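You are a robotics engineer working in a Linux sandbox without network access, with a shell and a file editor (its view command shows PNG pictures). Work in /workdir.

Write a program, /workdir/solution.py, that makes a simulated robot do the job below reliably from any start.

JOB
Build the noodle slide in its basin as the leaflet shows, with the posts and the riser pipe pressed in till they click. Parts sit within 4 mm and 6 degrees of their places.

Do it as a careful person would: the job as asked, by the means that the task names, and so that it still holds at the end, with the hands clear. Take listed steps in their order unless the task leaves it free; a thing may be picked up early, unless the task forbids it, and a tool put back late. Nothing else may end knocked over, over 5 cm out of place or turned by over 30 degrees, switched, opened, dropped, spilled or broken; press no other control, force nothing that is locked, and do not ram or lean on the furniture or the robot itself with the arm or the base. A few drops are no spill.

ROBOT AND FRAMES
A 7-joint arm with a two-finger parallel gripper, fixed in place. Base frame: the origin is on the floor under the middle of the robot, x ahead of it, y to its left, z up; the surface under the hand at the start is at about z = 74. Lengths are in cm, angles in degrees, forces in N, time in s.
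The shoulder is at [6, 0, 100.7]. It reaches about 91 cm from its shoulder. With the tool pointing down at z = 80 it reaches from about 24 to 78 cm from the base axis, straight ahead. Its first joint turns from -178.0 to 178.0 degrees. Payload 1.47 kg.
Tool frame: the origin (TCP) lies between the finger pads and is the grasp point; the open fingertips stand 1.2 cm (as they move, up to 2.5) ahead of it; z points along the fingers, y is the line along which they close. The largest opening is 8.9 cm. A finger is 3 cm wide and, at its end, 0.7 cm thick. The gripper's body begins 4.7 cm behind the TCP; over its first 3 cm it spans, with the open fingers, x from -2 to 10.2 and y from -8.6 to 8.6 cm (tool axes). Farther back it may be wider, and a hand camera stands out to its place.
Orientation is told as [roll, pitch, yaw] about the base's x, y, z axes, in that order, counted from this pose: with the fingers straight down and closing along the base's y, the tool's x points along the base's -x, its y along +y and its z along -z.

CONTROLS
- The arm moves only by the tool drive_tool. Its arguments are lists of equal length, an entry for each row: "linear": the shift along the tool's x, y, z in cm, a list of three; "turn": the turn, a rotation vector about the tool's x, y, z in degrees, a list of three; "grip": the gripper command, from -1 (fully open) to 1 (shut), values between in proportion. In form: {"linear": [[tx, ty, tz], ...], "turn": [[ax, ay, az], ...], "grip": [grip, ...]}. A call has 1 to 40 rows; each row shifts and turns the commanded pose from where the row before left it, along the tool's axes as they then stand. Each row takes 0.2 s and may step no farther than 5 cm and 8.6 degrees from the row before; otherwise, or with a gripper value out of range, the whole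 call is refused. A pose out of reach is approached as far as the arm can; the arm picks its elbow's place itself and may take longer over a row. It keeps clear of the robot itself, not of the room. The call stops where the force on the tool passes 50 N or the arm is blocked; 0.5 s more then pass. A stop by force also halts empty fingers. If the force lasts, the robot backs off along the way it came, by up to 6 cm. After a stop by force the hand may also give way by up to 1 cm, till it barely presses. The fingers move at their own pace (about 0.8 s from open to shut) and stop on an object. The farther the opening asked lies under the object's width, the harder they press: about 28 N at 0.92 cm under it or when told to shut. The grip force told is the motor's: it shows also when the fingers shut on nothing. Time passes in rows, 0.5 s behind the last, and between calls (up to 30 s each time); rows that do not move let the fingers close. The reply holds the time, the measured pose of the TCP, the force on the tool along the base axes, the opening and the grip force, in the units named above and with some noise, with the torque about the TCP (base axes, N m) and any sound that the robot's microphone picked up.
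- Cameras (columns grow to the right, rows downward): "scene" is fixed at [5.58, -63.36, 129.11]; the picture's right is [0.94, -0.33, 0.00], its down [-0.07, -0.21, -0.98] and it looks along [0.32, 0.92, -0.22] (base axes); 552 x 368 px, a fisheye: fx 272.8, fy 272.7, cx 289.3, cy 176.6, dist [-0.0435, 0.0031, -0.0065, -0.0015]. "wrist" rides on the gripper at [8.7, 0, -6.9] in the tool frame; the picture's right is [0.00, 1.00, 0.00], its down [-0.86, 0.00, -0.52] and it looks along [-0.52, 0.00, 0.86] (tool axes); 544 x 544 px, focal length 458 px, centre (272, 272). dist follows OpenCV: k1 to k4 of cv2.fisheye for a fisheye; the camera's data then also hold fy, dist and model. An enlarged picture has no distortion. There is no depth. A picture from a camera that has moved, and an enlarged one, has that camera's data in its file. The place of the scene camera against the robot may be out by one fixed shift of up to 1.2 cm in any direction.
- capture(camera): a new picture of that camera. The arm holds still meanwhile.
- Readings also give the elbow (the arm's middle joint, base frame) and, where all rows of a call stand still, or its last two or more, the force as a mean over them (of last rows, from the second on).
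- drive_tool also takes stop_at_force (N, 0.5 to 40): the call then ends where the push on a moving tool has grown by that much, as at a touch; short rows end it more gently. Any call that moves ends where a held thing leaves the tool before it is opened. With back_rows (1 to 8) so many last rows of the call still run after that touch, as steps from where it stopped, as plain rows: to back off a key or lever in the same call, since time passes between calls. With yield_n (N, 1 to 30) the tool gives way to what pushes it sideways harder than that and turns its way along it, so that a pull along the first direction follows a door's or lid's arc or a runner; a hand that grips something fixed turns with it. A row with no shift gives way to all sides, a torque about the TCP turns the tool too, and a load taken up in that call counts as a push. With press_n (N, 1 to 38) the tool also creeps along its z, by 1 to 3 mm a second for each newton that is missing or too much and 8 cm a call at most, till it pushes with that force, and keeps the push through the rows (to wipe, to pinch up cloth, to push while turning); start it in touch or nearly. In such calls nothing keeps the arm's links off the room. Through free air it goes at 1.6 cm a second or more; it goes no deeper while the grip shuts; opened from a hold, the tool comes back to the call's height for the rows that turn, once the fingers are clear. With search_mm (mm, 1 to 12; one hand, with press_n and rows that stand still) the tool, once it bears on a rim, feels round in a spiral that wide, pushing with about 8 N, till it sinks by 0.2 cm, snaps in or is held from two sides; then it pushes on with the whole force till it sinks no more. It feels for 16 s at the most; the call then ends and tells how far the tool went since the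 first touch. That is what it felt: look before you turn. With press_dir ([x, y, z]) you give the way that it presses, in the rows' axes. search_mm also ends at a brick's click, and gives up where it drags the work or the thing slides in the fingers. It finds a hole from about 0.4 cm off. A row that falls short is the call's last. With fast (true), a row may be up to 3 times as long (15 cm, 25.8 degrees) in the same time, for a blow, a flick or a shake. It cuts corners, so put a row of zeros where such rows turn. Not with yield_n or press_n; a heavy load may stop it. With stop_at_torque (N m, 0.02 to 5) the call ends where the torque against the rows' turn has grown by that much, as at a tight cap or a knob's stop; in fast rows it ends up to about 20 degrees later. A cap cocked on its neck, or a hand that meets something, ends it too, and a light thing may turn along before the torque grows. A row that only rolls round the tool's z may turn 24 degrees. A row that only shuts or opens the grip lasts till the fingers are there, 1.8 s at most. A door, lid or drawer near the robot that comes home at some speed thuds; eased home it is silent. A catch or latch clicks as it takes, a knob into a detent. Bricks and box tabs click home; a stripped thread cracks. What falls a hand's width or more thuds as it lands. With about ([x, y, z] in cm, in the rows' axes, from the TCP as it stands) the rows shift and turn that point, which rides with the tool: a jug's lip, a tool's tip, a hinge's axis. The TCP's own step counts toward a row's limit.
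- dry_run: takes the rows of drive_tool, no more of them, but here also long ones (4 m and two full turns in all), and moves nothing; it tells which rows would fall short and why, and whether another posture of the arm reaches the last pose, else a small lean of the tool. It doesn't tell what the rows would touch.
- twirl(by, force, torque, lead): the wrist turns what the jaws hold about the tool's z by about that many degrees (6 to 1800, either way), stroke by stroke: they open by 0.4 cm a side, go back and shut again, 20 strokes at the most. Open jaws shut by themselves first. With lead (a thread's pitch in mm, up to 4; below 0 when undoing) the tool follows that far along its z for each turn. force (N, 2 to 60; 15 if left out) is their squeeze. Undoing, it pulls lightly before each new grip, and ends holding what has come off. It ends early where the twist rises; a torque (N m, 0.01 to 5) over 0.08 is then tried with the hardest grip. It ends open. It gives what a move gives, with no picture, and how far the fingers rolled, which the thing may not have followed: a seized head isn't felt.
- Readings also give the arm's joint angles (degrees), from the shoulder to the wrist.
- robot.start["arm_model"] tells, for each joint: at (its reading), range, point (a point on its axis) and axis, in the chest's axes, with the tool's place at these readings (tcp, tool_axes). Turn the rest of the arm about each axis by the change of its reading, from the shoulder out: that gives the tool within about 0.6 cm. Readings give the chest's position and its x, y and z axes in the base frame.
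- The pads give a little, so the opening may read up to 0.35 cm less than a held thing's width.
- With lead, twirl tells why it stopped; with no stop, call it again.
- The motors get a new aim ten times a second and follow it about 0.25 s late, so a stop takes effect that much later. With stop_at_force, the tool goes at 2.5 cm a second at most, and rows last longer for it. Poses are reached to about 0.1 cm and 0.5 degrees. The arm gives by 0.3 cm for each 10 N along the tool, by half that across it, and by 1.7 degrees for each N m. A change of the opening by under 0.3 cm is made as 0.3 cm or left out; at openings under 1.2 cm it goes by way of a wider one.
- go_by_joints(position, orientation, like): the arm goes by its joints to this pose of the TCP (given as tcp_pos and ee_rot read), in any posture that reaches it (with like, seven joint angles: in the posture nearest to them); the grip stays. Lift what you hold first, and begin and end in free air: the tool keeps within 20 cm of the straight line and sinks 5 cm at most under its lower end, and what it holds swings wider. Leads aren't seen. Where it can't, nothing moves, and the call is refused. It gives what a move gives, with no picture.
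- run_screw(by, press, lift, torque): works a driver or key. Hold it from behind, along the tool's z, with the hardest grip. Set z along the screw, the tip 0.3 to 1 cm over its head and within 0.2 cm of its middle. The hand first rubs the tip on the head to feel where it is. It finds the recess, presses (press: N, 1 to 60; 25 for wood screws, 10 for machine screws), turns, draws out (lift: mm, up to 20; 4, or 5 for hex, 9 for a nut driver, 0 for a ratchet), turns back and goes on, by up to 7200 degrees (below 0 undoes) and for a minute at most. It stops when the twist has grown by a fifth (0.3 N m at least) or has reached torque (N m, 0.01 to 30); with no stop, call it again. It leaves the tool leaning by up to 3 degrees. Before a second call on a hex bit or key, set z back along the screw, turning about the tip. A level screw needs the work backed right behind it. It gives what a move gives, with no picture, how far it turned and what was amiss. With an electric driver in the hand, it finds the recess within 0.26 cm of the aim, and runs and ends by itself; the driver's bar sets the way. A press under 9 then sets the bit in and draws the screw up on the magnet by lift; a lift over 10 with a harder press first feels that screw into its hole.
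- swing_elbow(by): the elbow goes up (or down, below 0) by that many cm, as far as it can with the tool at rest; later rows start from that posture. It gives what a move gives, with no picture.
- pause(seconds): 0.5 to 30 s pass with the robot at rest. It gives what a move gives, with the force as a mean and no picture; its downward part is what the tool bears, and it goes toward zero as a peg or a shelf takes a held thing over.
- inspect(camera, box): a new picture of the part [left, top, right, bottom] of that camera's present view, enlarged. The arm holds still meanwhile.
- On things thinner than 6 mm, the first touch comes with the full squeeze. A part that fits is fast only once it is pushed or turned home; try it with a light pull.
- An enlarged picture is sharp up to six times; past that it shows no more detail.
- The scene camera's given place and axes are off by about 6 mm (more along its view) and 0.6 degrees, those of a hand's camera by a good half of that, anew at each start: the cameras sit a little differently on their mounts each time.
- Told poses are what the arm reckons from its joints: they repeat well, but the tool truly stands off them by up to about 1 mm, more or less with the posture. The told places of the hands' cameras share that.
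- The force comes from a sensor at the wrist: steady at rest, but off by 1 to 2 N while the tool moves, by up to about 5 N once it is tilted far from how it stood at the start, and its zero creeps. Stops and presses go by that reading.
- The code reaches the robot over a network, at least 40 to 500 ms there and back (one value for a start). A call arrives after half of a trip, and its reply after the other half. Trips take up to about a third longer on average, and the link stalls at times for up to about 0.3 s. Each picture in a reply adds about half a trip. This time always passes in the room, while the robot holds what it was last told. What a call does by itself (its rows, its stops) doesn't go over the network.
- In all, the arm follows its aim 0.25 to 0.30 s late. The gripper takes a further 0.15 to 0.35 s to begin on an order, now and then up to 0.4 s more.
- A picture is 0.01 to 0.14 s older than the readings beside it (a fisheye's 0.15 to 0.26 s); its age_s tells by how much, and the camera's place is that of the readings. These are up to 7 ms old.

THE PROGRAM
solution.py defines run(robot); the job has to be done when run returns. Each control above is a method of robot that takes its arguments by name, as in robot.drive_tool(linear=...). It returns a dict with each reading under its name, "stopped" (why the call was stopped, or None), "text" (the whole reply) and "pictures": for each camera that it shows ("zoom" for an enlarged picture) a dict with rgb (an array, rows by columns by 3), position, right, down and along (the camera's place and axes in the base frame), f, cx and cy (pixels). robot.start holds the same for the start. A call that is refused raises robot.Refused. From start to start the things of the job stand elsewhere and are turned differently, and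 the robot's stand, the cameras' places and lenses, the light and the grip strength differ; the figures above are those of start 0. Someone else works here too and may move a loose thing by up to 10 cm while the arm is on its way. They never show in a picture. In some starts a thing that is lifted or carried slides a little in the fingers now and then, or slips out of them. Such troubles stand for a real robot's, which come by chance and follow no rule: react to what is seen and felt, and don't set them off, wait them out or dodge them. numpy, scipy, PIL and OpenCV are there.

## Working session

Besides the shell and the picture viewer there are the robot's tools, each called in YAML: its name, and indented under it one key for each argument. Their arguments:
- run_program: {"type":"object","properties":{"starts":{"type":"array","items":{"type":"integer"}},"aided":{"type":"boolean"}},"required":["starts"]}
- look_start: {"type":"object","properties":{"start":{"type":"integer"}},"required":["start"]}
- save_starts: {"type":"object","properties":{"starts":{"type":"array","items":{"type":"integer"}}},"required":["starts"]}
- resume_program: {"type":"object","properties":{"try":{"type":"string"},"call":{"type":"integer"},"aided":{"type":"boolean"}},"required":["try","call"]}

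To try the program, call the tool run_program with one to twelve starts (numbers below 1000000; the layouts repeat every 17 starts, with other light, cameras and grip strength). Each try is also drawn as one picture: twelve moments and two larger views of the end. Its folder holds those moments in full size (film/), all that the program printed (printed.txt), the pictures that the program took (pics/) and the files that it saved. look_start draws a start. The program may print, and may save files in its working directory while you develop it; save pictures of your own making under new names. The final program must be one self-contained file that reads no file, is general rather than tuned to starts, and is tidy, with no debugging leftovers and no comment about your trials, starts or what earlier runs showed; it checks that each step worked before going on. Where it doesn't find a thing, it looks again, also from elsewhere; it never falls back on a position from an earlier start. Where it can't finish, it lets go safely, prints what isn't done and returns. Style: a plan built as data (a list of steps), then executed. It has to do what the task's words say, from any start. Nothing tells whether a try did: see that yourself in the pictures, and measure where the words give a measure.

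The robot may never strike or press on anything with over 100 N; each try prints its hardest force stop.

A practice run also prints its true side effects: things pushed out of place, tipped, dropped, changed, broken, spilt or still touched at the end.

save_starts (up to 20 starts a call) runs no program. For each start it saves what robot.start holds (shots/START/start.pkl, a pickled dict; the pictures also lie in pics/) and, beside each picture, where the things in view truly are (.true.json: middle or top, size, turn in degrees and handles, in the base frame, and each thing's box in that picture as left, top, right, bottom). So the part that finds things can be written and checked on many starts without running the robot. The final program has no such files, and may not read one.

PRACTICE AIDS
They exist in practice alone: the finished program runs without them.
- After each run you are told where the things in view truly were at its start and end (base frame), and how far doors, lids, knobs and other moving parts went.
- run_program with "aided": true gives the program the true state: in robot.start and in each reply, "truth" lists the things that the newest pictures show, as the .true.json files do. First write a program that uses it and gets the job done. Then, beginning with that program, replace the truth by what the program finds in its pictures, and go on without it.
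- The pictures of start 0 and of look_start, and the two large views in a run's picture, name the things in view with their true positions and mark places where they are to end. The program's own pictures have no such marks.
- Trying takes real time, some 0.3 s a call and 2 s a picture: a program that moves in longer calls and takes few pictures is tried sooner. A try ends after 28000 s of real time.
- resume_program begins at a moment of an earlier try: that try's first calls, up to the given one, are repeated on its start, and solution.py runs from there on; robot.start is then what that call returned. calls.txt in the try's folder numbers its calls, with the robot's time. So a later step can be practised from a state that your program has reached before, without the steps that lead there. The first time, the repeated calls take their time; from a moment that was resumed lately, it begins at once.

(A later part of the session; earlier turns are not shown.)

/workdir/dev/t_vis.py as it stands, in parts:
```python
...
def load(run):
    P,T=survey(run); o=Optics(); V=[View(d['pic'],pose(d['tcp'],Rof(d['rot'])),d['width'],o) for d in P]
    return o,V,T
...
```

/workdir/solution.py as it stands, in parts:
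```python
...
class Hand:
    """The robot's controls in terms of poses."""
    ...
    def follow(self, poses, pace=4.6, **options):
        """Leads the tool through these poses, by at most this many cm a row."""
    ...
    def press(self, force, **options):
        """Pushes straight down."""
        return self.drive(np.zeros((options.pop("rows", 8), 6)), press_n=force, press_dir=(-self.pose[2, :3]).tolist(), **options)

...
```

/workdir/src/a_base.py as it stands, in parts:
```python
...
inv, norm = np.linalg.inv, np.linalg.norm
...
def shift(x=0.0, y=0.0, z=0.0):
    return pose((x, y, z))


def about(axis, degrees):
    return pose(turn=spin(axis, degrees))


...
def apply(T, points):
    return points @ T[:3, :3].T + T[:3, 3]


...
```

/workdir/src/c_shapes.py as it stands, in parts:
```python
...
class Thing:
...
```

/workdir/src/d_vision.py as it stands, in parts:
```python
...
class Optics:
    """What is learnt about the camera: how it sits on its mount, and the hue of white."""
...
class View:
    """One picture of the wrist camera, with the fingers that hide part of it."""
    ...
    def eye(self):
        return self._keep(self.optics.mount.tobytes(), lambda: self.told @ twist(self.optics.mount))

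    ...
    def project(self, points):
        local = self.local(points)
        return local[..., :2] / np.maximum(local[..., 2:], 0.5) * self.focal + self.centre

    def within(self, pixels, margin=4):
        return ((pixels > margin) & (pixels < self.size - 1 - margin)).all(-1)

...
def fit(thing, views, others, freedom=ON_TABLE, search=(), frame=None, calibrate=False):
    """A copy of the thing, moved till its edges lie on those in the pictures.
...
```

```bash
cd /workdir; awk '/STEP short post/{f=1} f' runs/012_start1/log.txt | grep -v 'update\|basin (' | cut -c1-260
```

```text
#185 390s STEP short post 14.40 2.00 30 False
#193 410s gripped short post 2.00 1.99 F: [-0.1, 0.6, -0.2] | mean force: [-0.05, 0.4, -0.01] | w: 1.99
#196 417s held (-0.31 0.05 0.38 0.07 -0.02 0.69) [s0.9 c0.98 e0.77 k0.47] TRUE-EST (0.02 0.15 0.1) tilt 179
#198 422s held (-0.08 -0.02 0.12 0.02 -0.68 0.09) [s1.0 c1.00 e0.76 k0.52] TRUE-EST (-0.01 0.21 0.26) tilt 180
#202 429s lowered (0.01 -0.06 -0.24) F: [-0.1, -0.9, 0.2] | w: 1.99 | stopped in row 11: touch
#203 430s released F: [0.0, -1.0, -0.4] | mean force: [0.01, -0.84, -0.21] | w: 4.37
#206 434s placed (0.11 -0.01 -0.22 0.09 -0.29 0.12) [s1.0 c0.97 e0.89 k0.79] TRUE-EST (0 0.2 0.05) tilt 179
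#209 446s STEP short post 2.00 2.00 0 True
#217 460s gripped short post 2.00 1.95 F: [0.1, -0.3, -0.3] | mean force: [0.09, -0.28, -0.32] | w: 1.95
#220 468s held (-0.26 0.11 0.28 0.08 0.8 -0.02) [s0.9 c0.96 e0.76 k0.80] TRUE-EST (-0.02 0.1 0.27) tilt 180
#222 472s held (-0.01 -0.05 -0.01 -0.1 0.26 0.05) [s1.0 c0.97 e0.77 k0.97] TRUE-EST (0.08 0.1 0.3) tilt 179
#226 479s lowered (-0.01 0.07 1.99) F: [-0.1, -0.8, -0.4] | w: 1.95 | stopped in row 12: touch
#227 485s pressed (-0.04 -0.04 -0.39) F: [-0.2, -0.3, 0.9] | mean force: [-2.62, -1.74, 7.88] | w: 1.95 | the tool went since the first touch: [-0.04, -0.09, -2.38] | stopped in row 8: it sank and bears again, or is held from two sides; the commanded pose is n
#228 487s released F: [0.1, -0.3, -0.4] | mean force: [0.11, -0.39, -0.36] | w: 4.37
#231 490s placed (0.01 -0.09 -0.27 1.05 0.95 -0.07) [s0.7 c0.99 e0.84 k1.00] TRUE-EST (-0.1 0.01 0.05) tilt 180
#234 504s STEP short post 15.80 2.00 30 False
#236 514s joints off (36 -11 -44 2 -37 -8 28) (-20.8 -50.6 -44.1 172.7 -3.5 53.3 83.5)
#242 524s gripped short post 2.00 1.99 F: [-0.3, -0.9, -1.0] | mean force: [-0.44, -0.84, -0.91] | w: 1.99
#244 532s joints off (33 3 -37 1 -11 2 17) (-29.7 21.6 -36.7 150.7 3.4 -46.8 13.8)
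#245 532s held (-0.03 0.06 0.22 0.04 0.17 0.51) [s0.9 c0.98 e0.76 k0.50] TRUE-EST (-0.02 0.22 0.03) tilt 180
#247 537s held (-0.08 0.01 0 -0.01 -0.01 0.01) [s0.9 c1.00 e0.73 k0.50] TRUE-EST (0.03 0.16 0.08) tilt 179
#251 544s lowered (0.06 -0.02 -0.1) F: [0.3, -0.9, 0.9] | w: 1.99 | stopped in row 11: touch
#252 546s released F: [0.3, -1.1, -0.2] | mean force: [0.23, -1.1, -0.04] | w: 4.37
#254 549s joints off (47 -1 -45 -1 9 -1 -8) (-11.1 -3.1 -44.7 153.6 43.2 -20.6 -29.9)
#255 549s placed (0.09 0.01 -0.27 0.07 -0.28 0) [s1.0 c1.00 e0.89 k0.80] TRUE-EST (0 0.1 0.05) tilt 179
#258 557s STEP short post 2.00 2.00 0 True
#265 571s gripped short post 2.00 1.95 F: [0.0, -0.6, -0.6] | mean force: [-0.01, -0.52, -0.6] | w: 1.95
#268 578s held (-0.12 0.06 0.11 0.14 -0.59 0.03) [s1.0 c0.95 e0.74 k0.92] TRUE-EST (-0.08 0.08 0.14) tilt 180
#270 582s held (-0.04 -0.05 0.1 0.04 0.21 0.07) [s1.0 c1.00 e0.73 k1.00] TRUE-EST (0.01 0.06 0.19) tilt 179
#274 589s lowered (-0.03 0.07 1.99) F: [0.0, -0.6, -0.8] | w: 1.95 | stopped in row 13: touch
#275 593s pressed (-0.08 0 -0.22) F: [-0.5, 0.0, 1.1] | mean force: [-2.27, -0.4, 9.13] | w: 1.95 | the tool went since the first touch: [-0.06, -0.05, -2.21] | stopped in row 8: it sank and bears again, or is held from two sides; the commanded pose is now the
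#276 594s released F: [0.0, -0.3, -0.5] | mean force: [-0.05, -0.36, -0.5] | w: 4.37
#279 598s placed (-0.06 -0.08 -0.16 0.21 0.64 -0.22) [s0.7 c1.00 e0.77 k1.00] TRUE-EST (-0.07 0.02 0.05) tilt 180
#282 611s STEP medium post 1.80 2.00 15 True
#290 628s gripped medium post 2.00 1.99 F: [0.3, -0.6, -0.2] | mean force: [0.15, -0.68, -0.34] | w: 1.99
#293 635s held (-0.19 0.06 0.2 0.44 0.54 -0.29) [s0.9 c1.00 e0.74 k0.84] TRUE-EST (0.05 0.02 0.22) tilt 0
#295 639s held (0.01 -0.06 0.01 -0.02 -0.07 0.12) [s1.0 c1.00 e0.76 k0.97] TRUE-EST (0.05 -0.01 0.16) tilt 1
#299 646s lowered (-0.04 -0.03 2) F: [0.0, 0.0, 0.0] | w: 1.99 | stopped in row 13: touch
#300 650s pressed (-0.06 -0.05 -0.08) F: [-1.7, 0.7, 1.0] | mean force: [-2.04, 0.48, 8.95] | w: 1.99 | the tool went since the first touch: [-0.05, -0.04, -2.07] | heard: snap | stopped in row 8: it sank and bears again, or is held from two sides; the command
#301 651s released F: [0.1, -0.1, -0.2] | mean force: [-0.81, 0.16, 0.36] | w: 4.37
#304 654s placed (-0.01 -0.11 -0.18 0.15 0.21 0.3) [s0.9 c1.00 e0.77 k1.00] TRUE-EST (-0.03 -0.03 0.15) tilt 0
#307 662s STEP medium post 2.00 2.00 15 True
#315 676s gripped medium post 2.00 1.99 F: [0.1, -0.8, -0.4] | mean force: [0.16, -0.89, -0.51] | w: 1.99
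#318 682s held (-0.15 0 0.16 -0.07 -0.04 -0.1) [s1.0 c1.00 e0.74 k0.90] TRUE-EST (-0.07 0.03 0.19) tilt 1
#320 686s held (0 0.02 -0.05 -0.06 0.07 -0.11) [s1.0 c1.00 e0.71 k0.95] TRUE-EST (-0.09 0.1 0.17) tilt 1
#324 693s lowered (-0.01 -0.05 2.04) F: [0.4, -0.7, -0.3] | w: 1.99 | stopped in row 11: touch
#325 697s pressed (-0.08 0.01 -0.07) F: [-2.4, -2.1, 2.0] | mean force: [-1.53, -0.07, 8.01] | w: 1.99 | the tool went since the first touch: [-0.11, 0.06, -2.11] | heard: snap | stopped in row 8: it sank and bears again, or is held from two sides; the command
#326 699s released F: [0.2, -0.9, -0.7] | mean force: [0.18, -1.04, -0.41] | w: 5.34
#329 703s placed (-0.06 -0.1 -0.12 0.06 0.17 -0.06) [s0.9 c1.00 e0.79 k0.86] TRUE-EST (-0.08 0.04 0.15) tilt 0
#332 711s STEP riser 1.20 1.60 0 True
#340 726s gripped riser 1.60 1.60 F: [0.0, -0.6, -0.6] | mean force: [0.02, -0.59, -0.44] | w: 1.6
#343 735s held (0 0.11 -0.01 0.35 0 -0.02) [s0.9 c0.98 e0.80 k0.33]
#345 738s held (0.05 0 0.01 0.06 0.05 -0.02) [s0.9 c0.99 e0.80 k0.36]
#349 744s lowered (0.02 -0.06 1.61) F: [0.1, -0.5, -0.3] | w: 1.6 | stopped in row 11: touch
#350 748s pressed (0.46 0.08 0.15) F: [-0.2, -0.4, 1.2] | mean force: [-0.69, -0.93, 8.59] | w: 1.6 | the tool went since the first touch: [0.35, 0.1, -1.47] | heard: snap | stopped in row 8: it sank and bears again, or is held from two sides; the commanded po
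#351 749s released F: [0.2, -0.5, -0.3] | mean force: [0.07, -0.52, 0.5] | w: 3.98
#354 753s placed (0.03 -0.07 0.11 -0.08 0.18 -0.15) [s0.9 c0.97 e0.86 k0.57]
#357 766s STEP tall post 1.70 2.00 15 True
#365 781s gripped tall post 2.00 1.99 F: [-0.1, -0.3, -0.3] | mean force: [-0.05, -0.23, -0.29] | w: 1.99
#368 788s held (-0.16 0.1 0.25 0.35 0.5 -0.39) [s1.0 c0.94 e0.78 k0.91] TRUE-EST (7.9 -37.76 -8.64) tilt 0
#370 792s held (-0.04 0.02 -0.05 -0.02 0.15 -0.02) [s1.0 c0.95 e0.77 k0.91] TRUE-EST (7.64 -37.55 -3.17) tilt 0
#374 801s lowered (0.01 -0.08 0.1) F: [-0.6, 0.4, 0.2] | w: 1.99 | stopped in row 27: touch
#375 819s pressed (-0.06 -0.01 -0.02) F: [-0.6, 1.0, 6.5] | mean force: [-1.1, 0.52, 7.39] | w: 1.95 | the tool went since the first touch: [-0.1, 0.07, -0.09]
#376 820s released F: [-0.1, 0.0, -0.3] | mean force: [0.02, -0.04, -0.18] | w: 4.37
#379 824s placed (0 0.02 -0.03 0.28 0.12 0.3) [s0.9 c1.00 e0.80 k1.00] TRUE-EST (7.68 -37.62 0.1) tilt 0
#382 834s STEP tall post 1.00 2.00 0 True
#390 849s gripped tall post 2.00 1.99 F: [0.2, -0.7, -0.3] | mean force: [0.25, -0.53, -0.3] | w: 1.99
#393 855s held (-0.35 0.1 0.28 0.21 0.34 0.07) [s1.0 c0.97 e0.75 k0.85] TRUE-EST (-0.01 0.12 0.26) tilt 0
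#395 859s held (-0.05 -0.02 -0.01 0.03 0.09 0.06) [s1.0 c0.97 e0.78 k0.99] TRUE-EST (0.04 0.08 0.29) tilt 1
#397 867s lowered (-0.04 -0.1 -0.03) F: [-0.1, -0.4, 0.3] | w: 1.99 | stopped in row 28: touch
#398 885s pressed (-0.19 -0.24 -0.14) F: [0.4, 0.2, 6.9] | mean force: [-0.29, -0.72, 7.11] | w: 1.99 | the tool went since the first touch: [-0.18, -0.13, -0.09]
#399 886s released F: [0.2, -0.4, -0.4] | mean force: [0.2, -0.41, -0.29] | w: 4.37
#402 890s placed (0.16 -0.16 -0.19 0.05 0.32 -0.58) [s0.9 c1.00 e0.83 k0.94] TRUE-EST (-0.05 0 0.2) tilt 0
#405 898s STEP long chute 1.30 4.80 0 True
#409 905s TROUBLE the long chute has been moved F: [-0.1, -0.5, -0.3] | w: 7.25
#414 914s STEP long chute 1.30 4.80 0 True
#422 928s gripped long chute 4.80 4.76 F: [0.0, -0.6, -0.3] | mean force: [0.16, -0.48, -0.18] | w: 4.76
#425 938s held (-0.04 0.04 0.04 0.03 -0.18 -0.14) [s0.8 c0.99 e0.91 k0.97] TRUE-EST (-0.01 0.65 0.05) tilt 0 dyaw -0.1
#427 941s held (0 0.01 0.01 0.24 0.07 -0.04) [s0.8 c0.99 e0.89 k0.96] TRUE-EST (0.05 0.69 0.03) tilt 0 dyaw -0.2
#431 947s lowered (0.02 -0.01 1.43) F: [0.2, -0.6, 0.0] | w: 4.76 | stopped in row 9: touch
#432 953s pressed (-0.1 -0.54 0.22) F: [0.3, -0.6, 0.6] | mean force: [-0.28, -1.34, 5.81] | w: 4.76 | the tool went since the first touch: [-0.18, -0.53, -1.2] | stopped in row 8: it sank and bears again, or is held from two sides; the commanded pose is now t
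#433 954s released F: [0.5, -0.4, -0.6] | mean force: [0.41, -0.5, -0.44] | w: 7.22
#436 958s placed (0.15 -0.01 0.26 -0.39 -0.75 -0.01) [s1.0 c0.99 e0.82 k0.87] TRUE-EST (-0.01 0.2 0.26) tilt 0 dyaw -0.2
#438 967s joints off (-39 7 46 -1 -20 3 14) (19.5 25.2 45.8 101.7 -20.1 61.5 101.7)
#439 967s STEP short chute 1.30 4.80 0 True
#441 972s joints off (-37 7 43 -1 -25 4 16) (26.6 30.2 42.7 105.2 -24.9 54.3 109.8)
#446 980s gripped short chute 4.80 4.80 F: [0.4, -0.4, -0.3] | mean force: [0.41, -0.6, -0.25] | w: 4.8
#449 989s held (0.01 0.01 0.1 -0.06 -0.04 0.02) [s1.0 c0.96 e0.74 k0.58] TRUE-EST (-0.14 0.03 0.11) tilt 0 dyaw 0.2
#451 991s held (0 0.04 -0.03 -0.07 0 -0.01) [s1.0 c0.96 e0.74 k0.58] TRUE-EST (-0.19 0.09 0.16) tilt 0 dyaw -0.3
#455 999s lowered (0.01 0.03 0.22) F: [0.4, -1.4, 0.1] | w: 4.76 | stopped in row 20: touch
#456 1001s released F: [0.2, -0.6, -0.3] | mean force: [0.31, -0.99, -0.34] | w: 7.22
#459 1004s placed (-0.08 -0.06 0.14 -0.15 0.84 -0.11) [s1.0 c0.94 e0.88 k0.67] TRUE-EST (-0.14 0.08 0.35) tilt 0 dyaw -0.2
#462 1012s STEP long chute 1.70 4.80 0 True
#466 1019s TROUBLE the long chute has been moved F: [0.5, -0.5, -0.4] | w: 7.22
#471 1026s STEP long chute 1.30 4.80 0 True
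#475 1033s TROUBLE the long chute has been moved F: [0.1, -0.7, -0.2] | w: 7.22
#480 1040s STEP long chute 1.30 4.80 0 True
#488 1054s gripped long chute 4.80 4.76 F: [-0.2, -0.7, 0.0] | mean force: [-0.02, -0.49, -0.07] | w: 4.76
#491 1061s held (-0.11 0.05 -0.07 0.07 -0.11 0.08) [s0.7 c0.99 e0.87 k0.92] TRUE-EST (0.08 -1.88 -0.08) tilt 0 dyaw -0.5
#493 1065s held (0.13 0.02 0 0.06 0.01 0.01) [s0.7 c0.99 e0.87 k0.90] TRUE-EST (0.09 -1.79 -0.06) tilt 0 dyaw -0.5
#497 1071s lowered (0.08 -0.01 1.7) F: [0.1, -0.4, 0.3] | w: 4.76 | stopped in row 8: touch
#498 1089s pressed (0.08 -0.11 1.69) F: [-0.1, -0.3, 5.9] | mean force: [0.02, -0.7, 6.87] | w: 4.76 | the tool went since the first touch: [-0.02, -0.09, 0.0]
#499 1091s released F: [0.2, -0.4, -0.2] | mean force: [0.11, -0.25, -0.12] | w: 7.22
#502 1094s placed (-0.05 -0.02 0.24 0.19 -0.35 0.02) [s1.0 c0.99 e0.65 k0.46] TRUE-EST (0.11 -1.74 1.66) tilt 0 dyaw -0.1
#505 1102s STEP spout 7.20 6.25 15 True
#513 1115s gripped spout 6.25 6.32 F: [0.2, -0.4, -0.6] | mean force: [0.27, -0.45, -0.57] | w: 6.32
#516 1121s held (-0.07 0.01 0.09 0.22 0.11 0.12) [s1.0 c0.96 e0.62 k0.87] TRUE-EST (-0.07 0.06 0.17) tilt 0 dyaw -0.5
#518 1124s held (-0.01 -0.01 -0.03 -0.14 -0.09 -0.04) [s1.0 c0.95 e0.61 k0.86] TRUE-EST (-0.08 0.04 0.13) tilt 0 dyaw -1.0
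#522 1133s lowered (0.06 0.04 0.06) F: [0.4, -1.0, 0.4] | w: 6.32 | stopped in row 23: touch
#523 1135s released F: [0.3, -0.6, -0.5] | mean force: [0.37, -0.76, -0.25] | w: 8.7
#526 1138s placed (0.04 -0.18 -0.02 -0.34 -0.93 2.21) [s1.0 c0.99 e0.70 k0.99] TRUE-EST (-0.18 0.02 0.2) tilt 1 dyaw 1.8
#526 1138s END 1429 cpu 161
```

View /workdir/runs/012_start1/film.png

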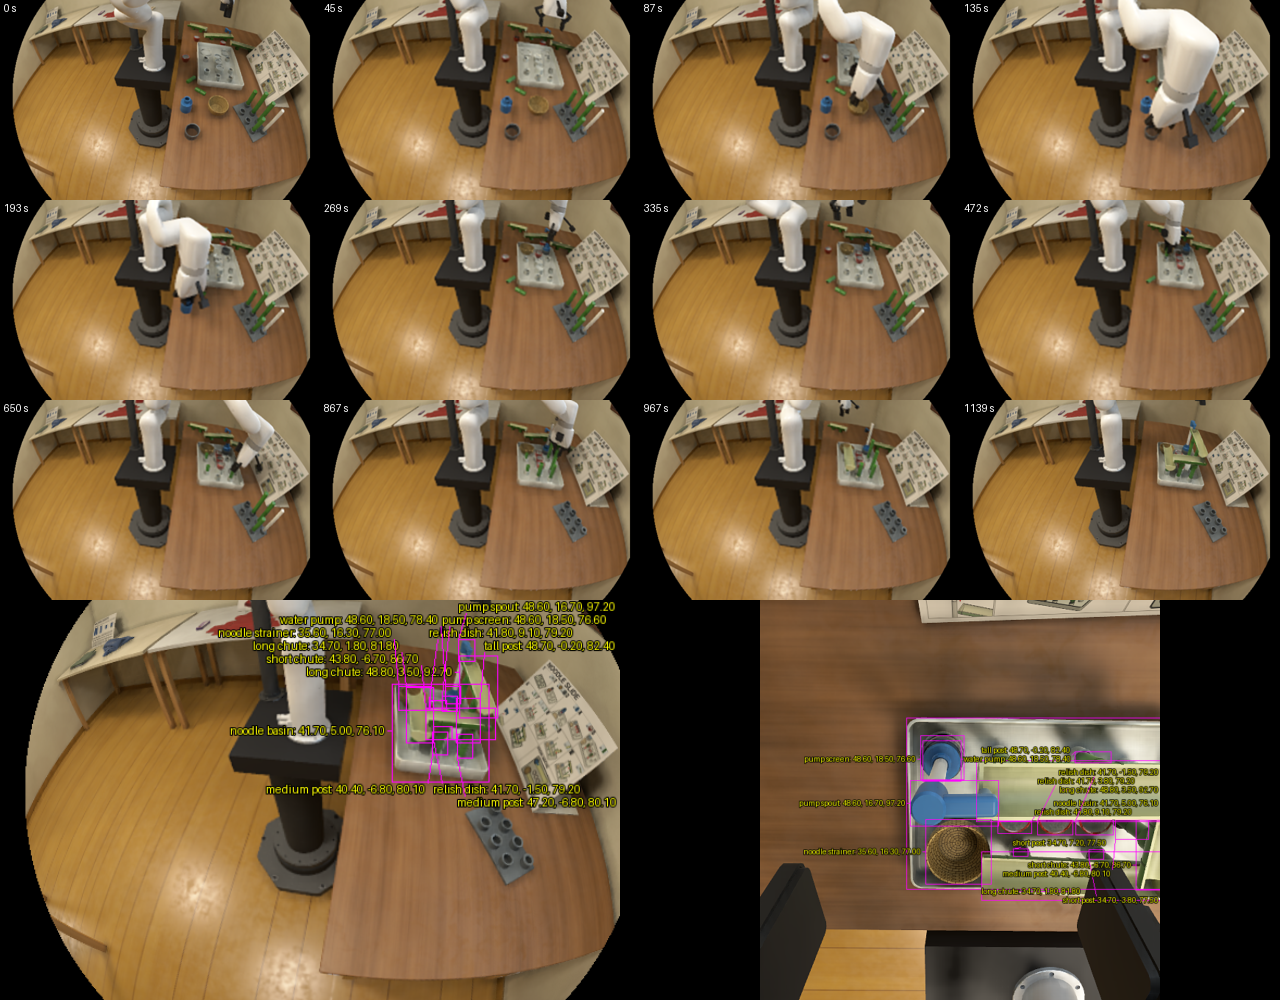

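```bash
cd /workdir && awk '/STEP short post/{f=1} f' runs/012_start0/log.txt | grep -v 'update\|basin (\|^ ' | cut -c1-300; tail -22 runs/012_start2/log.txt | grep -v 'update\|basin (\|^ '| cut -c1-200; grep -h 'TROUBLE\|searched' runs/012_start[01]/log.txt | cut -c1-100; awk '/STEP tall post 1.00/{f=1} f' runs/012_start1/log.txt | grep 'update long'; python - <<'EOF'
import pickle,glob
for f in sorted(glob.glob('runs/012_start1/p0*.pkl'))[-1:]+['runs/012_start1/p0231.pkl','runs/012_start1/p0185.pkl']:
    d=pickle.load(open(f,'rb')); print(f,d['keys'])
    for o in d['truth']:
        if 'post' in o['name'] or 'chute' in o['name']: print({k:v for k,v in o.items() if k!='box'})
EOF
```

```text
#173 344s STEP short post 8.20 2.00 60 True
#181 358s gripped short post 2.00 1.99 F: [-0.3, -0.4, 0.5] | mean force: [-0.34, -0.49, 0.45] | w: 1.99
#184 366s held (-0.07 -0.01 0.03 0.04 -0.96 -0.01) [s1.0 c0.96 e0.78 k0.94] TRUE-EST (-0.12 0.11 0.13) tilt 1
#186 370s held (0.04 0.04 -0.02 -0.05 -0.05 0.01) [s0.9 c0.97 e0.80 k0.95] TRUE-EST (-0.08 0 0.09) tilt 1
#190 379s lowered (0.03 -0.03 0.15) F: [0.1, -0.3, 0.4] | w: 1.99 | stopped in row 28: touch
#191 396s pressed (-0.34 -0.2 0.09) F: [10.1, -0.3, 4.4] | mean force: [-0.07, 0.13, 7.26] | w: 1.99 | the tool went since the first touch: [-0.39, -0.2, -0.03]
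#192 398s released F: [0.5, 0.1, -0.5] | mean force: [0.6, 0.19, -0.39] | w: 4.37
#195 402s placed (0.33 0.09 0.02 -0.39 -0.04 0.06) [s0.7 c0.96 e0.79 k0.97] TRUE-EST (-0.36 -0.11 0.25) tilt 0
#198 415s STEP short post 13.80 2.00 30 False
#206 433s gripped short post 2.00 1.99 F: [0.5, -0.7, 0.3] | mean force: [0.48, -0.66, 0.38] | w: 1.99
#209 440s held (-0.18 0.02 0.3 -0.01 0.22 -0.01) [s1.0 c0.98 e0.78 k0.64] TRUE-EST (-0.06 0.17 0.05) tilt 0
#211 445s held (-0.02 -0.01 0 0.01 0.06 0.03) [s1.0 c0.98 e0.73 k0.66] TRUE-EST (-0.13 0.14 0.06) tilt 0
#215 451s lowered (-0.06 0.02 -0.07) F: [-0.3, -0.2, 0.4] | w: 1.99 | stopped in row 10: touch
#216 452s released F: [-0.2, -0.2, -0.4] | mean force: [-0.22, -0.26, -0.24] | w: 4.37
#218 455s joints off (-38 0 38 0 3 0 -3) (-107.1 0.9 38.5 152.4 -15.6 -18.9 8.7)
#219 455s placed (0.13 -0.36 -0.3 -3.55 -1.73 -0.08) [s1.0 c0.97 e0.84 k0.90] TRUE-EST (-0.1 0.1 -0.05) tilt 0
#222 462s STEP short post 2.00 2.00 0 True
#230 476s gripped short post 2.00 1.99 F: [0.6, -0.4, 0.2] | mean force: [0.57, -0.46, 0.14] | w: 1.99
#232 481s TROUBLE stopped on the way: stopped in row 14: the held thing left the tool; the commanded pose is now the measured one F: [0.4, -0.2, 0.2] | w: 0.0 | heard: thud | stopped in row 14: the held thing left the tool; the commanded pose is now the measured one
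#232 481s Traceback (most recent call last):
<run_path>.Trouble: stopped on the way: stopped in row 14: the held thing left the tool; the commanded pose is now the measured one

#232 481s END 571 cpu 80
#77 184s STEP pump 2.00 2.50 0 True
#85 198s gripped pump 2.50 2.44 F: [-0.2, 0.2, 7.9] | mean force: [-0.13, 0.35, 5.51] | w: 2.44
#87 200s TROUBLE stopped on the way: stopped in row 1: the held thing left the tool; the commanded pose is now the measured one F: [-0.2, 0.2, 0.1] | w: 0.0 | stopped in row 1: the held thing left the
#87 200s Traceback (most recent call last):
<run_path>.Trouble: stopped on the way: stopped in row 1: the held thing left the tool; the commanded pose is now the measured one

#87 200s END 241 cpu 46
#232 481s TROUBLE stopped on the way: stopped in row 14: the held thing left the tool; the commanded
#151 321s TROUBLE the dish has been moved F: [-0.1, 0.0, 0.2] | w: 6.9
#158 333s searched []
#409 905s TROUBLE the long chute has been moved F: [-0.1, -0.5, -0.3] | w: 7.25
#466 1019s TROUBLE the long chute has been moved F: [0.5, -0.5, -0.4] | w: 7.22
#475 1033s TROUBLE the long chute has been moved F: [0.1, -0.7, -0.2] | w: 7.22
#405 898s update long chute (-0.06 0.06 0) [s1.0 c0.97 e0.84 k0.84] TRUE-EST (-0.16 -0.01 -0.04) tilt 0 dyaw -0.4
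#405 898s update long chute (0.06 0.1 0) [s0.2 c0.95 e0.67 k0.90] TRUE-EST (-0.1 -0.12 -0.04) tilt 0 dyaw -0.1
#409 905s update long chute (1.24 0.16 0) [s0.8 c0.98 e0.89 k0.92] TRUE-EST (-1.4 -0.17 -0.04) tilt 0 dyaw -0.4
#414 914s update long chute (-0.84 -0.1 0) [s1.0 c0.98 e0.79 k0.83] TRUE-EST (-0.56 -0.06 -0.04) tilt 0 dyaw -0.4
#414 914s update long chute (0.05 0.09 0) [s0.2 c0.96 e0.66 k0.89] TRUE-EST (-0.09 -0.1 -0.04) tilt 0 dyaw -0.1
#418 920s update long chute (0.18 0.02 0) [s0.9 c0.98 e0.88 k0.99] TRUE-EST (-0.74 -0.09 -0.04) tilt 0 dyaw -0.4
#462 1012s update long chute (0.13 -0.07 0) [s1.0 c0.99 e0.83 k0.99] TRUE-EST (-0.17 0.05 -0.04) tilt 0 dyaw -0.0
#466 1019s update long chute (-1.36 -0.02 0) [s0.9 c0.99 e0.90 k0.99] TRUE-EST (1.19 0.07 -0.04) tilt 0 dyaw -0.0
#471 1026s update long chute (0.46 0.02 0) [s1.0 c0.95 e0.78 k0.78] TRUE-EST (0.74 0.04 -0.04) tilt 0 dyaw -0.1
#475 1033s update long chute (-0.67 -0.03 0) [s0.9 c0.98 e0.89 k0.99] TRUE-EST (1.41 0.07 -0.04) tilt 0 dyaw -0.1
#480 1040s update long chute (-0.65 0 0) [s1.0 c0.90 e0.70 k0.73] TRUE-EST (2.06 0.08 -0.04) tilt 0 dyaw -0.0
#484 1047s update long chute (0.29 0 0) [s0.8 c0.95 e0.86 k0.96] TRUE-EST (1.77 0.08 -0.04) tilt 0 dyaw -0.0
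runs/012_start1/p0526.pkl ['stopped', 'text', 'taken', 'truth', 'pictures']
{'name': 'long chute', 'centre': [48.8, 3.5, 92.7], 'size': [22.5, 4.8, 5.5], 'yaw': -91.0, 'tilt': 0, 'foot_top_z': [89.9, 95.4]}
{'name': 'short chute', 'centre': [43.8, -6.7, 86.7], 'size': [16.0, 4.8, 5.1], 'yaw': 180.0, 'tilt': 0, 'foot_top_z': [84.1, 89.2]}
{'name': 'long chute', 'centre': [34.7, 1.8, 81.8], 'size': [22.5, 4.8, 5.5], 'yaw': 90.0, 'tilt': 0, 'foot_top_z': [79.1, 84.6]}
{'name': 'short post', 'centre': [34.7, 7.2, 77.5], 'size': [2.0, 2.0, 5.5], 'yaw': -158.0, 'tilt': 180, 'foot_top_z': [74.8, 80.3]}
{'name': 'short post', 'centre': [34.7, -3.8, 77.5], 'size': [2.0, 2.0, 5.5], 'yaw': 159.0, 'tilt': 180, 'foot_top_z': [74.8, 80.3]}
{'name': 'medium post', 'centre': [40.4, -6.8, 80.1], 'size': [2.0, 2.0, 10.5], 'yaw': -101.0, 'tilt': 0, 'foot_top_z': [74.8, 85.3]}
{'name': 'medium post', 'centre': [47.2, -6.8, 80.1], 'size': [2.0, 2.0, 10.5], 'yaw': 161.0, 'tilt': 0, 'foot_top_z': [74.8, 85.3]}
{'name': 'tall post', 'centre': [48.7, -0.2, 82.4], 'size': [2.0, 2.0, 15.0], 'yaw': 23.0, 'tilt': 0, 'foot_top_z': [74.9, 89.9]}
runs/012_start1/p0231.pkl ['stopped', 'text', 'taken', 'truth', 'pictures']
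{'name': 'long chute', 'centre': [65.2, 28.8, 76.7], 'size': [22.5, 4.8, 5.5], 'yaw': 1.0, 'tilt': 0, 'foot_top_z': [74.0, 79.5]}
{'name': 'short chute', 'centre': [30.4, 49.8, 76.5], 'size': [16.0, 4.8, 5.1], 'yaw': 150.0, 'tilt': 0, 'foot_top_z': [74.0, 79.1]}
{'name': 'long chute', 'centre': [46.6, 38.0, 76.7], 'size': [22.5, 4.8, 5.5], 'yaw': -172.0, 'tilt': 0, 'foot_top_z': [74.0, 79.5]}
{'name': 'short post', 'centre': [34.7, 7.2, 77.5], 'size': [2.0, 2.0, 5.5], 'yaw': -158.0, 'tilt': 180, 'foot_top_z': [74.8, 80.3]}
{'name': 'short post', 'centre': [26.6, -10.0, 75.0], 'size': [2.0, 2.0, 5.5], 'yaw': -38.0, 'tilt': 90, 'foot_top_z': [74.0, 76.0]}
{'name': 'medium post', 'centre': [54.9, -35.8, 80.0], 'size': [2.0, 2.0, 10.5], 'yaw': -65.0, 'tilt': 0, 'foot_top_z': [74.8, 85.3]}
{'name': 'medium post', 'centre': [54.3, -22.3, 80.0], 'size': [2.0, 2.0, 10.5], 'yaw': -65.0, 'tilt': 0, 'foot_top_z': [74.8, 85.3]}
{'name': 'tall post', 'centre': [56.4, -26.8, 82.3], 'size': [2.0, 2.0, 15.0], 'yaw': -65.0, 'tilt': 0, 'foot_top_z': [74.8, 89.8]}
runs/012_start1/p0185.pkl ['stopped', 'text', 'taken', 'truth', 'pictures']
{'name': 'long chute', 'centre': [65.2, 28.8, 76.7], 'size': [22.5, 4.8, 5.5], 'yaw': 1.0, 'tilt': 0, 'foot_top_z': [74.0, 79.5]}
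{'name': 'short chute', 'centre': [30.4, 49.8, 76.5], 'size': [16.0, 4.8, 5.1], 'yaw': 150.0, 'tilt': 0, 'foot_top_z': [74.0, 79.1]}
{'name': 'long chute', 'centre': [46.6, 38.0, 76.7], 'size': [22.5, 4.8, 5.5], 'yaw': -172.0, 'tilt': 0, 'foot_top_z': [74.0, 79.5]}
{'name': 'short post', 'centre': [31.2, -17.1, 75.0], 'size': [2.0, 2.0, 5.5], 'yaw': 54.0, 'tilt': 90, 'foot_top_z': [74.0, 76.0]}
{'name': 'short post', 'centre': [26.6, -10.0, 75.0], 'size': [2.0, 2.0, 5.5], 'yaw': -38.0, 'tilt': 90, 'foot_top_z': [74.0, 76.0]}
{'name': 'medium post', 'centre': [54.9, -35.8, 80.0], 'size': [2.0, 2.0, 10.5], 'yaw': -65.0, 'tilt': 0, 'foot_top_z': [74.8, 85.3]}
{'name': 'medium post', 'centre': [54.3, -22.3, 80.0], 'size': [2.0, 2.0, 10.5], 'yaw': -65.0, 'tilt': 0, 'foot_top_z': [74.8, 85.3]}
{'name': 'tall post', 'centre': [56.4, -26.8, 82.3], 'size': [2.0, 2.0, 15.0], 'yaw': -65.0, 'tilt': 0, 'foot_top_z': [74.8, 89.8]}
```

```bash
cd /workdir && ls runs/005_start2/*.png runs/006_start1/*.png runs/007_start8/*.png | xargs -n1 basename | tr '\n' ' '; python - <<'EOF'
import cv2,numpy as np,pickle
ims=[]
for f in ['012_start1/p0196','012_start1/p0198','012_start1/p0222','012_start0/p0186','012_start0/p0211','012_start1/p0295']:
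    d=pickle.load(open(f'runs/{f}.pkl','rb')); ims.append(cv2.resize(d['pic']['rgb'][230:480,150:400],None,fx=2,fy=2,interpolation=cv2.INTER_CUBIC))
cv2.imwrite('pics/a.png',np.vstack([np.hstack(ims[:3]),np.hstack(ims[3:])])[...,::-1])
EOF
```

```text
basin_-5_-10.png basin_-5_0.png basin_-5_10.png basin_5_-10.png basin_side.png basin_top.png film.png iner_top.png long_chute_side.png long_chute_top.png post_side.png post_top.png pump_side.png pump_spout_side.png pump_top.png rack_side.png reen_top.png relish_dish_side.png short_chute_side.png basin0.png basin1.png basin10.png basin2.png basin3.png basin4.png basin5.png basin6.png basin7.png basin8.png basin9.png dish_a.png dish_b.png film.png fingers_-0.1.png fingers_-1.png fingers_0.55.png fingers_1.png g_front_-0.1.png g_front_-1.png g_front_0.55.png g_front_1.png g_front_all.png g_side_-0.1.png g_side_-1.png g_side_0.55.png g_side_1.png g_side_all.png iner_a.png iner_b.png lch_a.png lch_c.png pump_a.png pump_b.png rack_a.png rack_b.png rack_c.png reen_a.png sch_a.png sch_c.png spout_a.png basin0.png basin1.png basin2.png basin3.png basin4.png basin5.png basindha.png basindhb.png basinnra.png basinnrb.png basinpra.png basinprb.png basinsob.png dish_a.png film.png iner_a.png iner_b.png lch0_a.png lch0_c.png lch0_d.png lch1_a.png lch1_b.png lch1_d.png pump_a.png reen_a.png sch0_a.png sch0_e.png spout_a.png spout_b.png 
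```

View /workdir/pics/a.png

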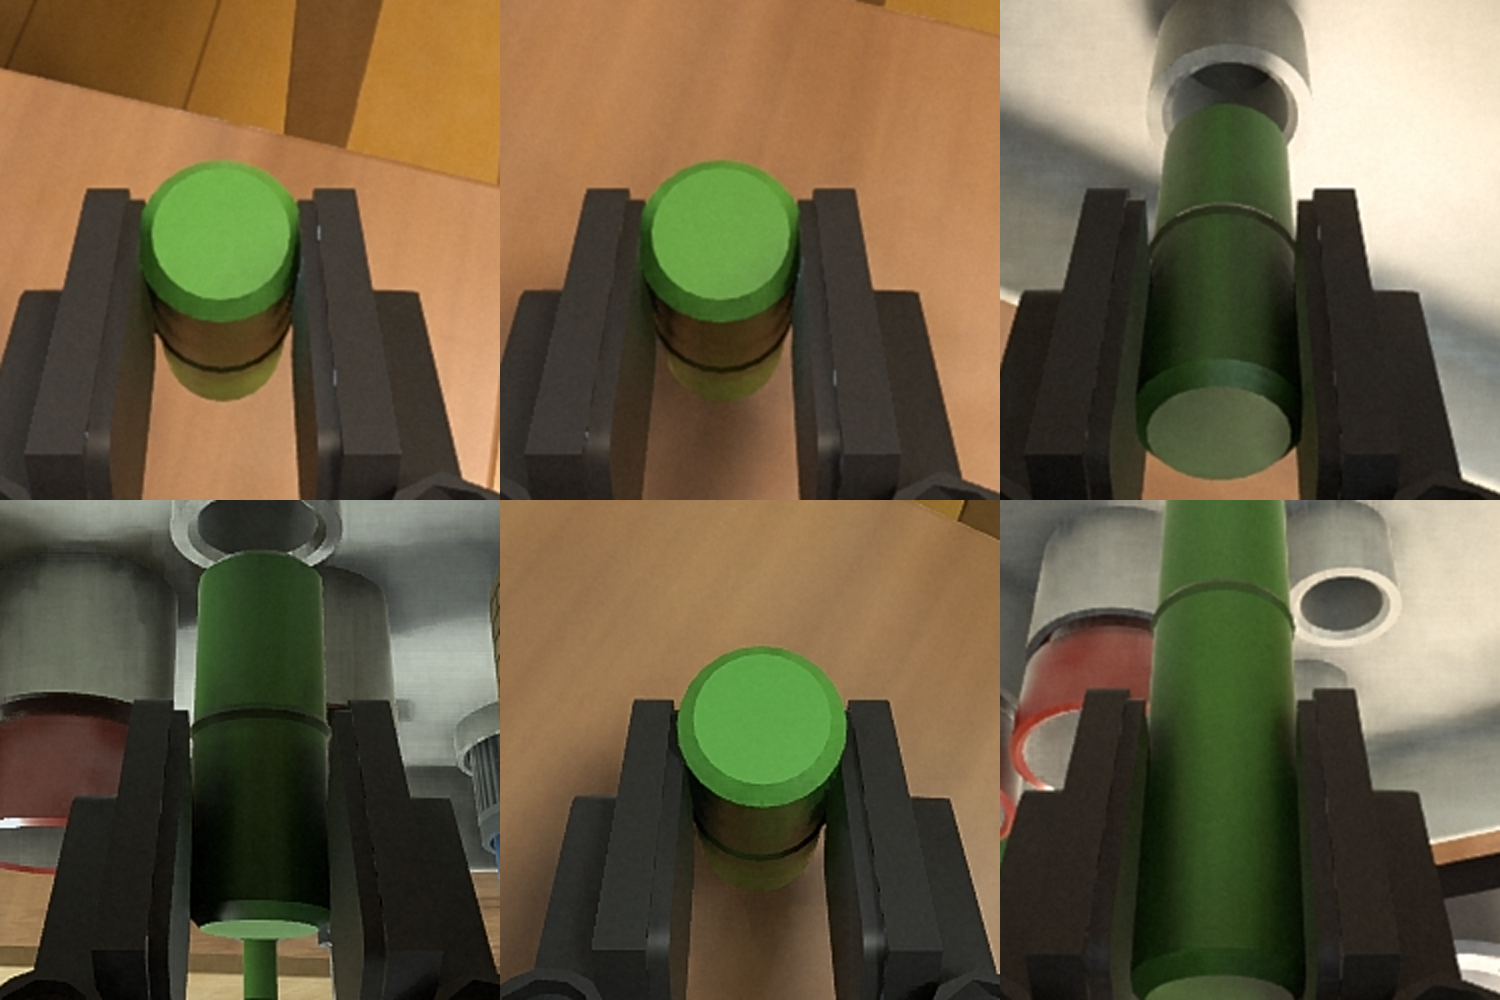

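```bash
cd /workdir && cat > dev/m_ring.py <<'EOF'
import sys,pickle,glob
for f in 'a_base b_arm c_shapes d_vision'.split(): exec(compile(open(f'/workdir/src/{f}.py').read(),f,'exec'))
ims=[]
for f in ['012_start1/p0185','012_start1/p0234','012_start0/p0173','012_start0/p0198']:
    d=pickle.load(open(f'runs/{f}.pkl','rb')); s=d['state']; v=View(d['pic'],d['hand'],d['width'],Optics(s['mount'],s['white']))
    for o in d['truth']:
        if o['name']=='short post' and o['tilt']==90:
            # axis direction candidates
            T=shift(*o['centre'])@about(Z,o['yaw']+90)@about(Y,90)@shift(0,0,-2.75); t=fit(Thing('short post',T),[v],[],(0.5,0.5,0,0,0,5),(0.4,)); T=t.pose
            if not v.within(v.project(t.middle),60): continue
            e=apply(inv(T),v.eye[:3,3]); a0=np.arctan2(e[1],e[0])
            z,a=np.meshgrid(np.arange(-0.5,6,0.01),a0+np.radians(np.arange(-70,70,1.)))
            u=v.project(apply(T,np.stack([np.cos(a),np.sin(a),z],-1))).astype('f4')
            im=cv2.remap(v.rgb,u,None,cv2.INTER_CUBIC); g=im[40:100,:,1].mean(0)
            print(f,o['centre'],o['yaw'],'ring at',z[0,250:400][g[250:400].argmin()].round(2)); ims.append(im)
cv2.imwrite('pics/a.png',np.hstack([np.vstack(ims),cv2.resize(cv2.imread('runs/005_start2/post_top.png')[...,::-1],(140*len(ims),)*2)])[...,::-1])
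EOF
python dev/m_ring.py
```

```text
012_start1/p0185 [31.2, -17.1, 75.0] 54.0 ring at 2.75
012_start1/p0185 [26.6, -10.0, 75.0] -38.0 ring at 2.76
012_start1/p0234 [26.6, -10.0, 75.0] -38.0 ring at 2.8
012_start0/p0173 [33.9, -24.9, 75.0] -165.0 ring at 2.7
012_start0/p0173 [33.3, -32.5, 75.0] -41.0 ring at 2.81
012_start0/p0198 [33.9, -24.9, 75.0] -165.0 ring at 2.69
```

View /workdir/pics/a.png

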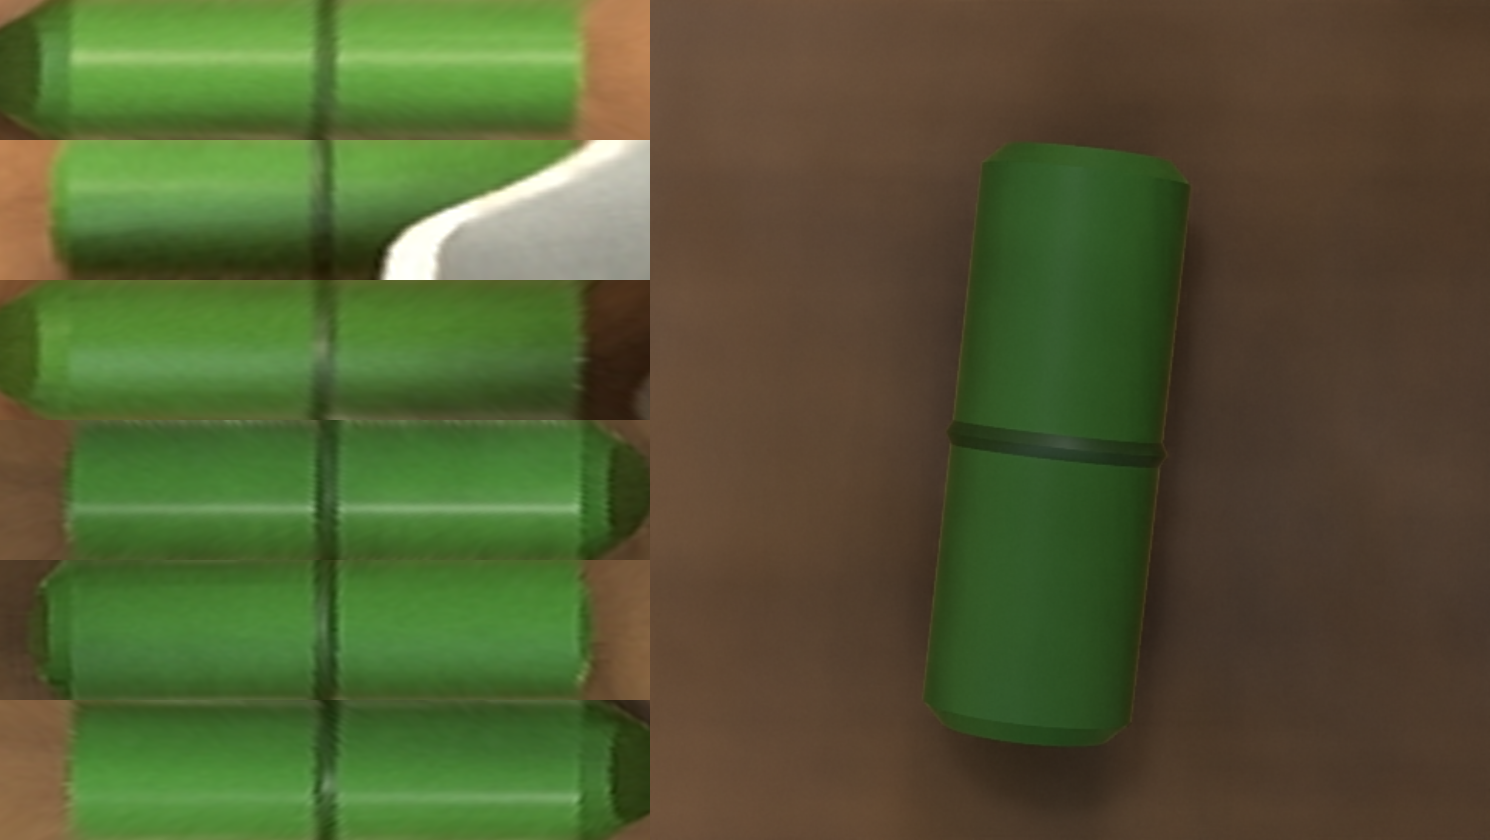

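```bash
cd /workdir && cat > dev/x_pull.py <<'EOF'

def run(robot):
    h=Hand(robot); h.grip=1.0
    def say(n):
        t=[(o['centre'],o['foot_top_z'][0],o['tilt']) for o in h.reading.get('truth') or [] if 'short post' in o['name'] or 'basin' in o['name']][:2]
        print(n,h.reading['tcp_pos'][2],h.reading['ft_force'],[l for l in h.reading['text'].split('\n') if 'heard' in l or 'stopp' in l][:1])
    say('start'); z0=h.pose
    for k in range(3):
        h.follow([shift(z=0.25)@h.pose]*3,0.1); say('pull')
    r=robot.capture(camera='wrist'); print([(o['name'],o['foot_top_z'][0]) for o in r['truth'] if 'post' in o['name'] or 'basin' in o['name']])
    h.follow([z0],0.1); say('back')
    h.press(36,rows=15); say('press'); print(h.reading['text'])
EOF
cat src/[a-g]*.py dev/x_pull.py > solution.py; sed -n '224,229p;298,301p' runs/012_start1/calls.txt
```

```text
224 474.5 s drive_tool
225 475.5 s drive_tool
226 478.6 s drive_tool
227 485.3 s drive_tool
228 486.9 s drive_tool
229 488.5 s drive_tool
298 643.1 s drive_tool
299 646.4 s drive_tool
300 649.5 s drive_tool
301 650.9 s drive_tool
```

resume_program:
  try: "012_start1"
  call: 227
  aided: true

```text
start 1: the program ran to its end; ended at 497 s after 6 calls; force stops 0; side effects: somen basin is still touched; somen post low0 is still touched; picture: runs/013_start1/film.png
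truly, at the start (base frame, cm): noodle basin middle [41.7, 5.0, 76.1], turned -90.0 degrees; long chute middle [65.2, 28.8, 76.7], turned 1.0 degrees; short chute middle [30.4, 49.8, 76.5], turned 150.0 degrees; long chute middle [46.6, 38.0, 76.7], turned -172.0 degrees; relish dish middle [29.7, 31.7, 75.6], turned 68.0 degrees; relish dish middle [48.6, 29.8, 75.6], turned 166.0 degrees; relish dish middle [23.0, 6.0, 75.6], turned -141.0 degrees; pump screen middle [28.1, -38.4, 75.8], turned -121.0 degrees; water pump middle [25.0, -27.1, 77.6], turned -9.0 degrees; pump spout middle [57.7, 55.4, 75.8], turned -51.0 degrees; noodle strainer middle [38.6, -25.8, 76.2], turned -90.0 degrees; short post middle [31.2, -17.1, 75.0], turned 54.0 degrees; short post middle [26.6, -10.0, 75.0], turned -38.0 degrees; medium post middle [54.9, -35.8, 80.0], turned -65.0 degrees; medium post middle [54.3, -22.3, 80.0], turned -65.0 degrees; tall post middle [56.4, -26.8, 82.3], turned -65.0 degrees
truly, at the end (base frame, cm): noodle basin middle [41.7, 5.0, 76.1], turned -90.0 degrees; long chute middle [65.2, 28.8, 76.7], turned 1.0 degrees; short chute middle [30.4, 49.8, 76.5], turned 150.0 degrees; long chute middle [46.6, 38.0, 76.7], turned -172.0 degrees; relish dish middle [41.8, 9.1, 79.2], turned -9.0 degrees; relish dish middle [41.7, 3.8, 79.2], turned -84.0 degrees; relish dish middle [41.7, -1.5, 79.2], turned 134.0 degrees; pump screen middle [48.7, 18.6, 76.6], turned -83.0 degrees; water pump middle [48.7, 18.6, 78.4], turned 70.0 degrees; pump spout middle [57.7, 55.4, 75.8], turned -51.0 degrees; noodle strainer middle [35.6, 16.3, 77.0], turned 34.0 degrees; short post middle [34.7, 7.2, 77.5], turned -158.0 degrees; short post middle [26.6, -10.0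, 75.0], turned -38.0 degrees; medium post middle [54.9, -35.8, 80.0], turned -65.0 degrees; medium post middle [54.3, -22.3, 80.0], turned -65.0 degrees; tall post middle [56.4, -26.8, 82.3], turned -65.0 degrees
start 80.2 [-0.2, -0.3, 0.9] ['stopped in row 8: it sank and bears again, or is held from two sides; the commanded pose is now the measured one']
pull 80.39 [0.2, -0.4, -0.5] []
pull 80.63 [0.1, -0.4, -0.6] []
pull 80.91 [0.0, -0.6, -0.6] []
[('noodle basin', 74.0), ('short post', 75.5), ('short post', 74.0), ('medium post', 74.8), ('medium post', 74.8), ('tall post', 74.8)]
back 80.17 [-0.2, -0.2, -0.6] []
press 79.74 [-13.3, -1.0, 37.3] []
t: 497.3
tcp_pos: [35.23, 7.46, 79.74]
ee_rot: [-0.1, -0.6, -149.8]
ft_force: [-13.3, -1.0, 37.3]
mean force: [-11.2, -1.5, 32.16]
ft_torque: [-0.07, 0.27, -0.08]
gripper_width: 1.95
gripper_force: 28.1
joint angles: [-13.1, -13.1, 30.1, 161.8, 12.6, 30.8, -24.8]
elbow: [4.4, 3.1, 130.3]
joints allow a turn about the tool's z of: [240.0, -160.0]
chest position: [-0.06, -0.0, 100.7]
chest axes: [[1.0, 0.0, 0.0007], [0.0, 1.0, 0.0001], [-0.0007, -0.0001, 1.0]]
```

```bash
cd /workdir && cat > dev/mm.py <<'EOF'
import sys,cv2,numpy as np,os
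run=sys.argv[1]; ims=[]
for n in sys.argv[2:]:
    f=f'/workdir/runs/{run}/v{int(n):04d}.png'
    if not os.path.exists(f):
        import pickle; im=pickle.load(open(f'/workdir/runs/{run}/p{int(n):04d}.pkl','rb'))['pic']['rgb'][...,::-1].copy()
    else: im=cv2.imread(f)
    cv2.putText(im,n,(5,20),0,0.7,(255,255,255),2); ims.append(im)
c=3 if len(ims)!=4 else 2
while len(ims)>c and len(ims)%c: ims.append(ims[0]*0)
cv2.imwrite('/workdir/pics/a.png',np.vstack([np.hstack(ims[i:i+c]) for i in range(0,len(ims),c)]))
EOF
python dev/mm.py 012_start1 405 409 414 466 480 493
```

```text
(no output)
```

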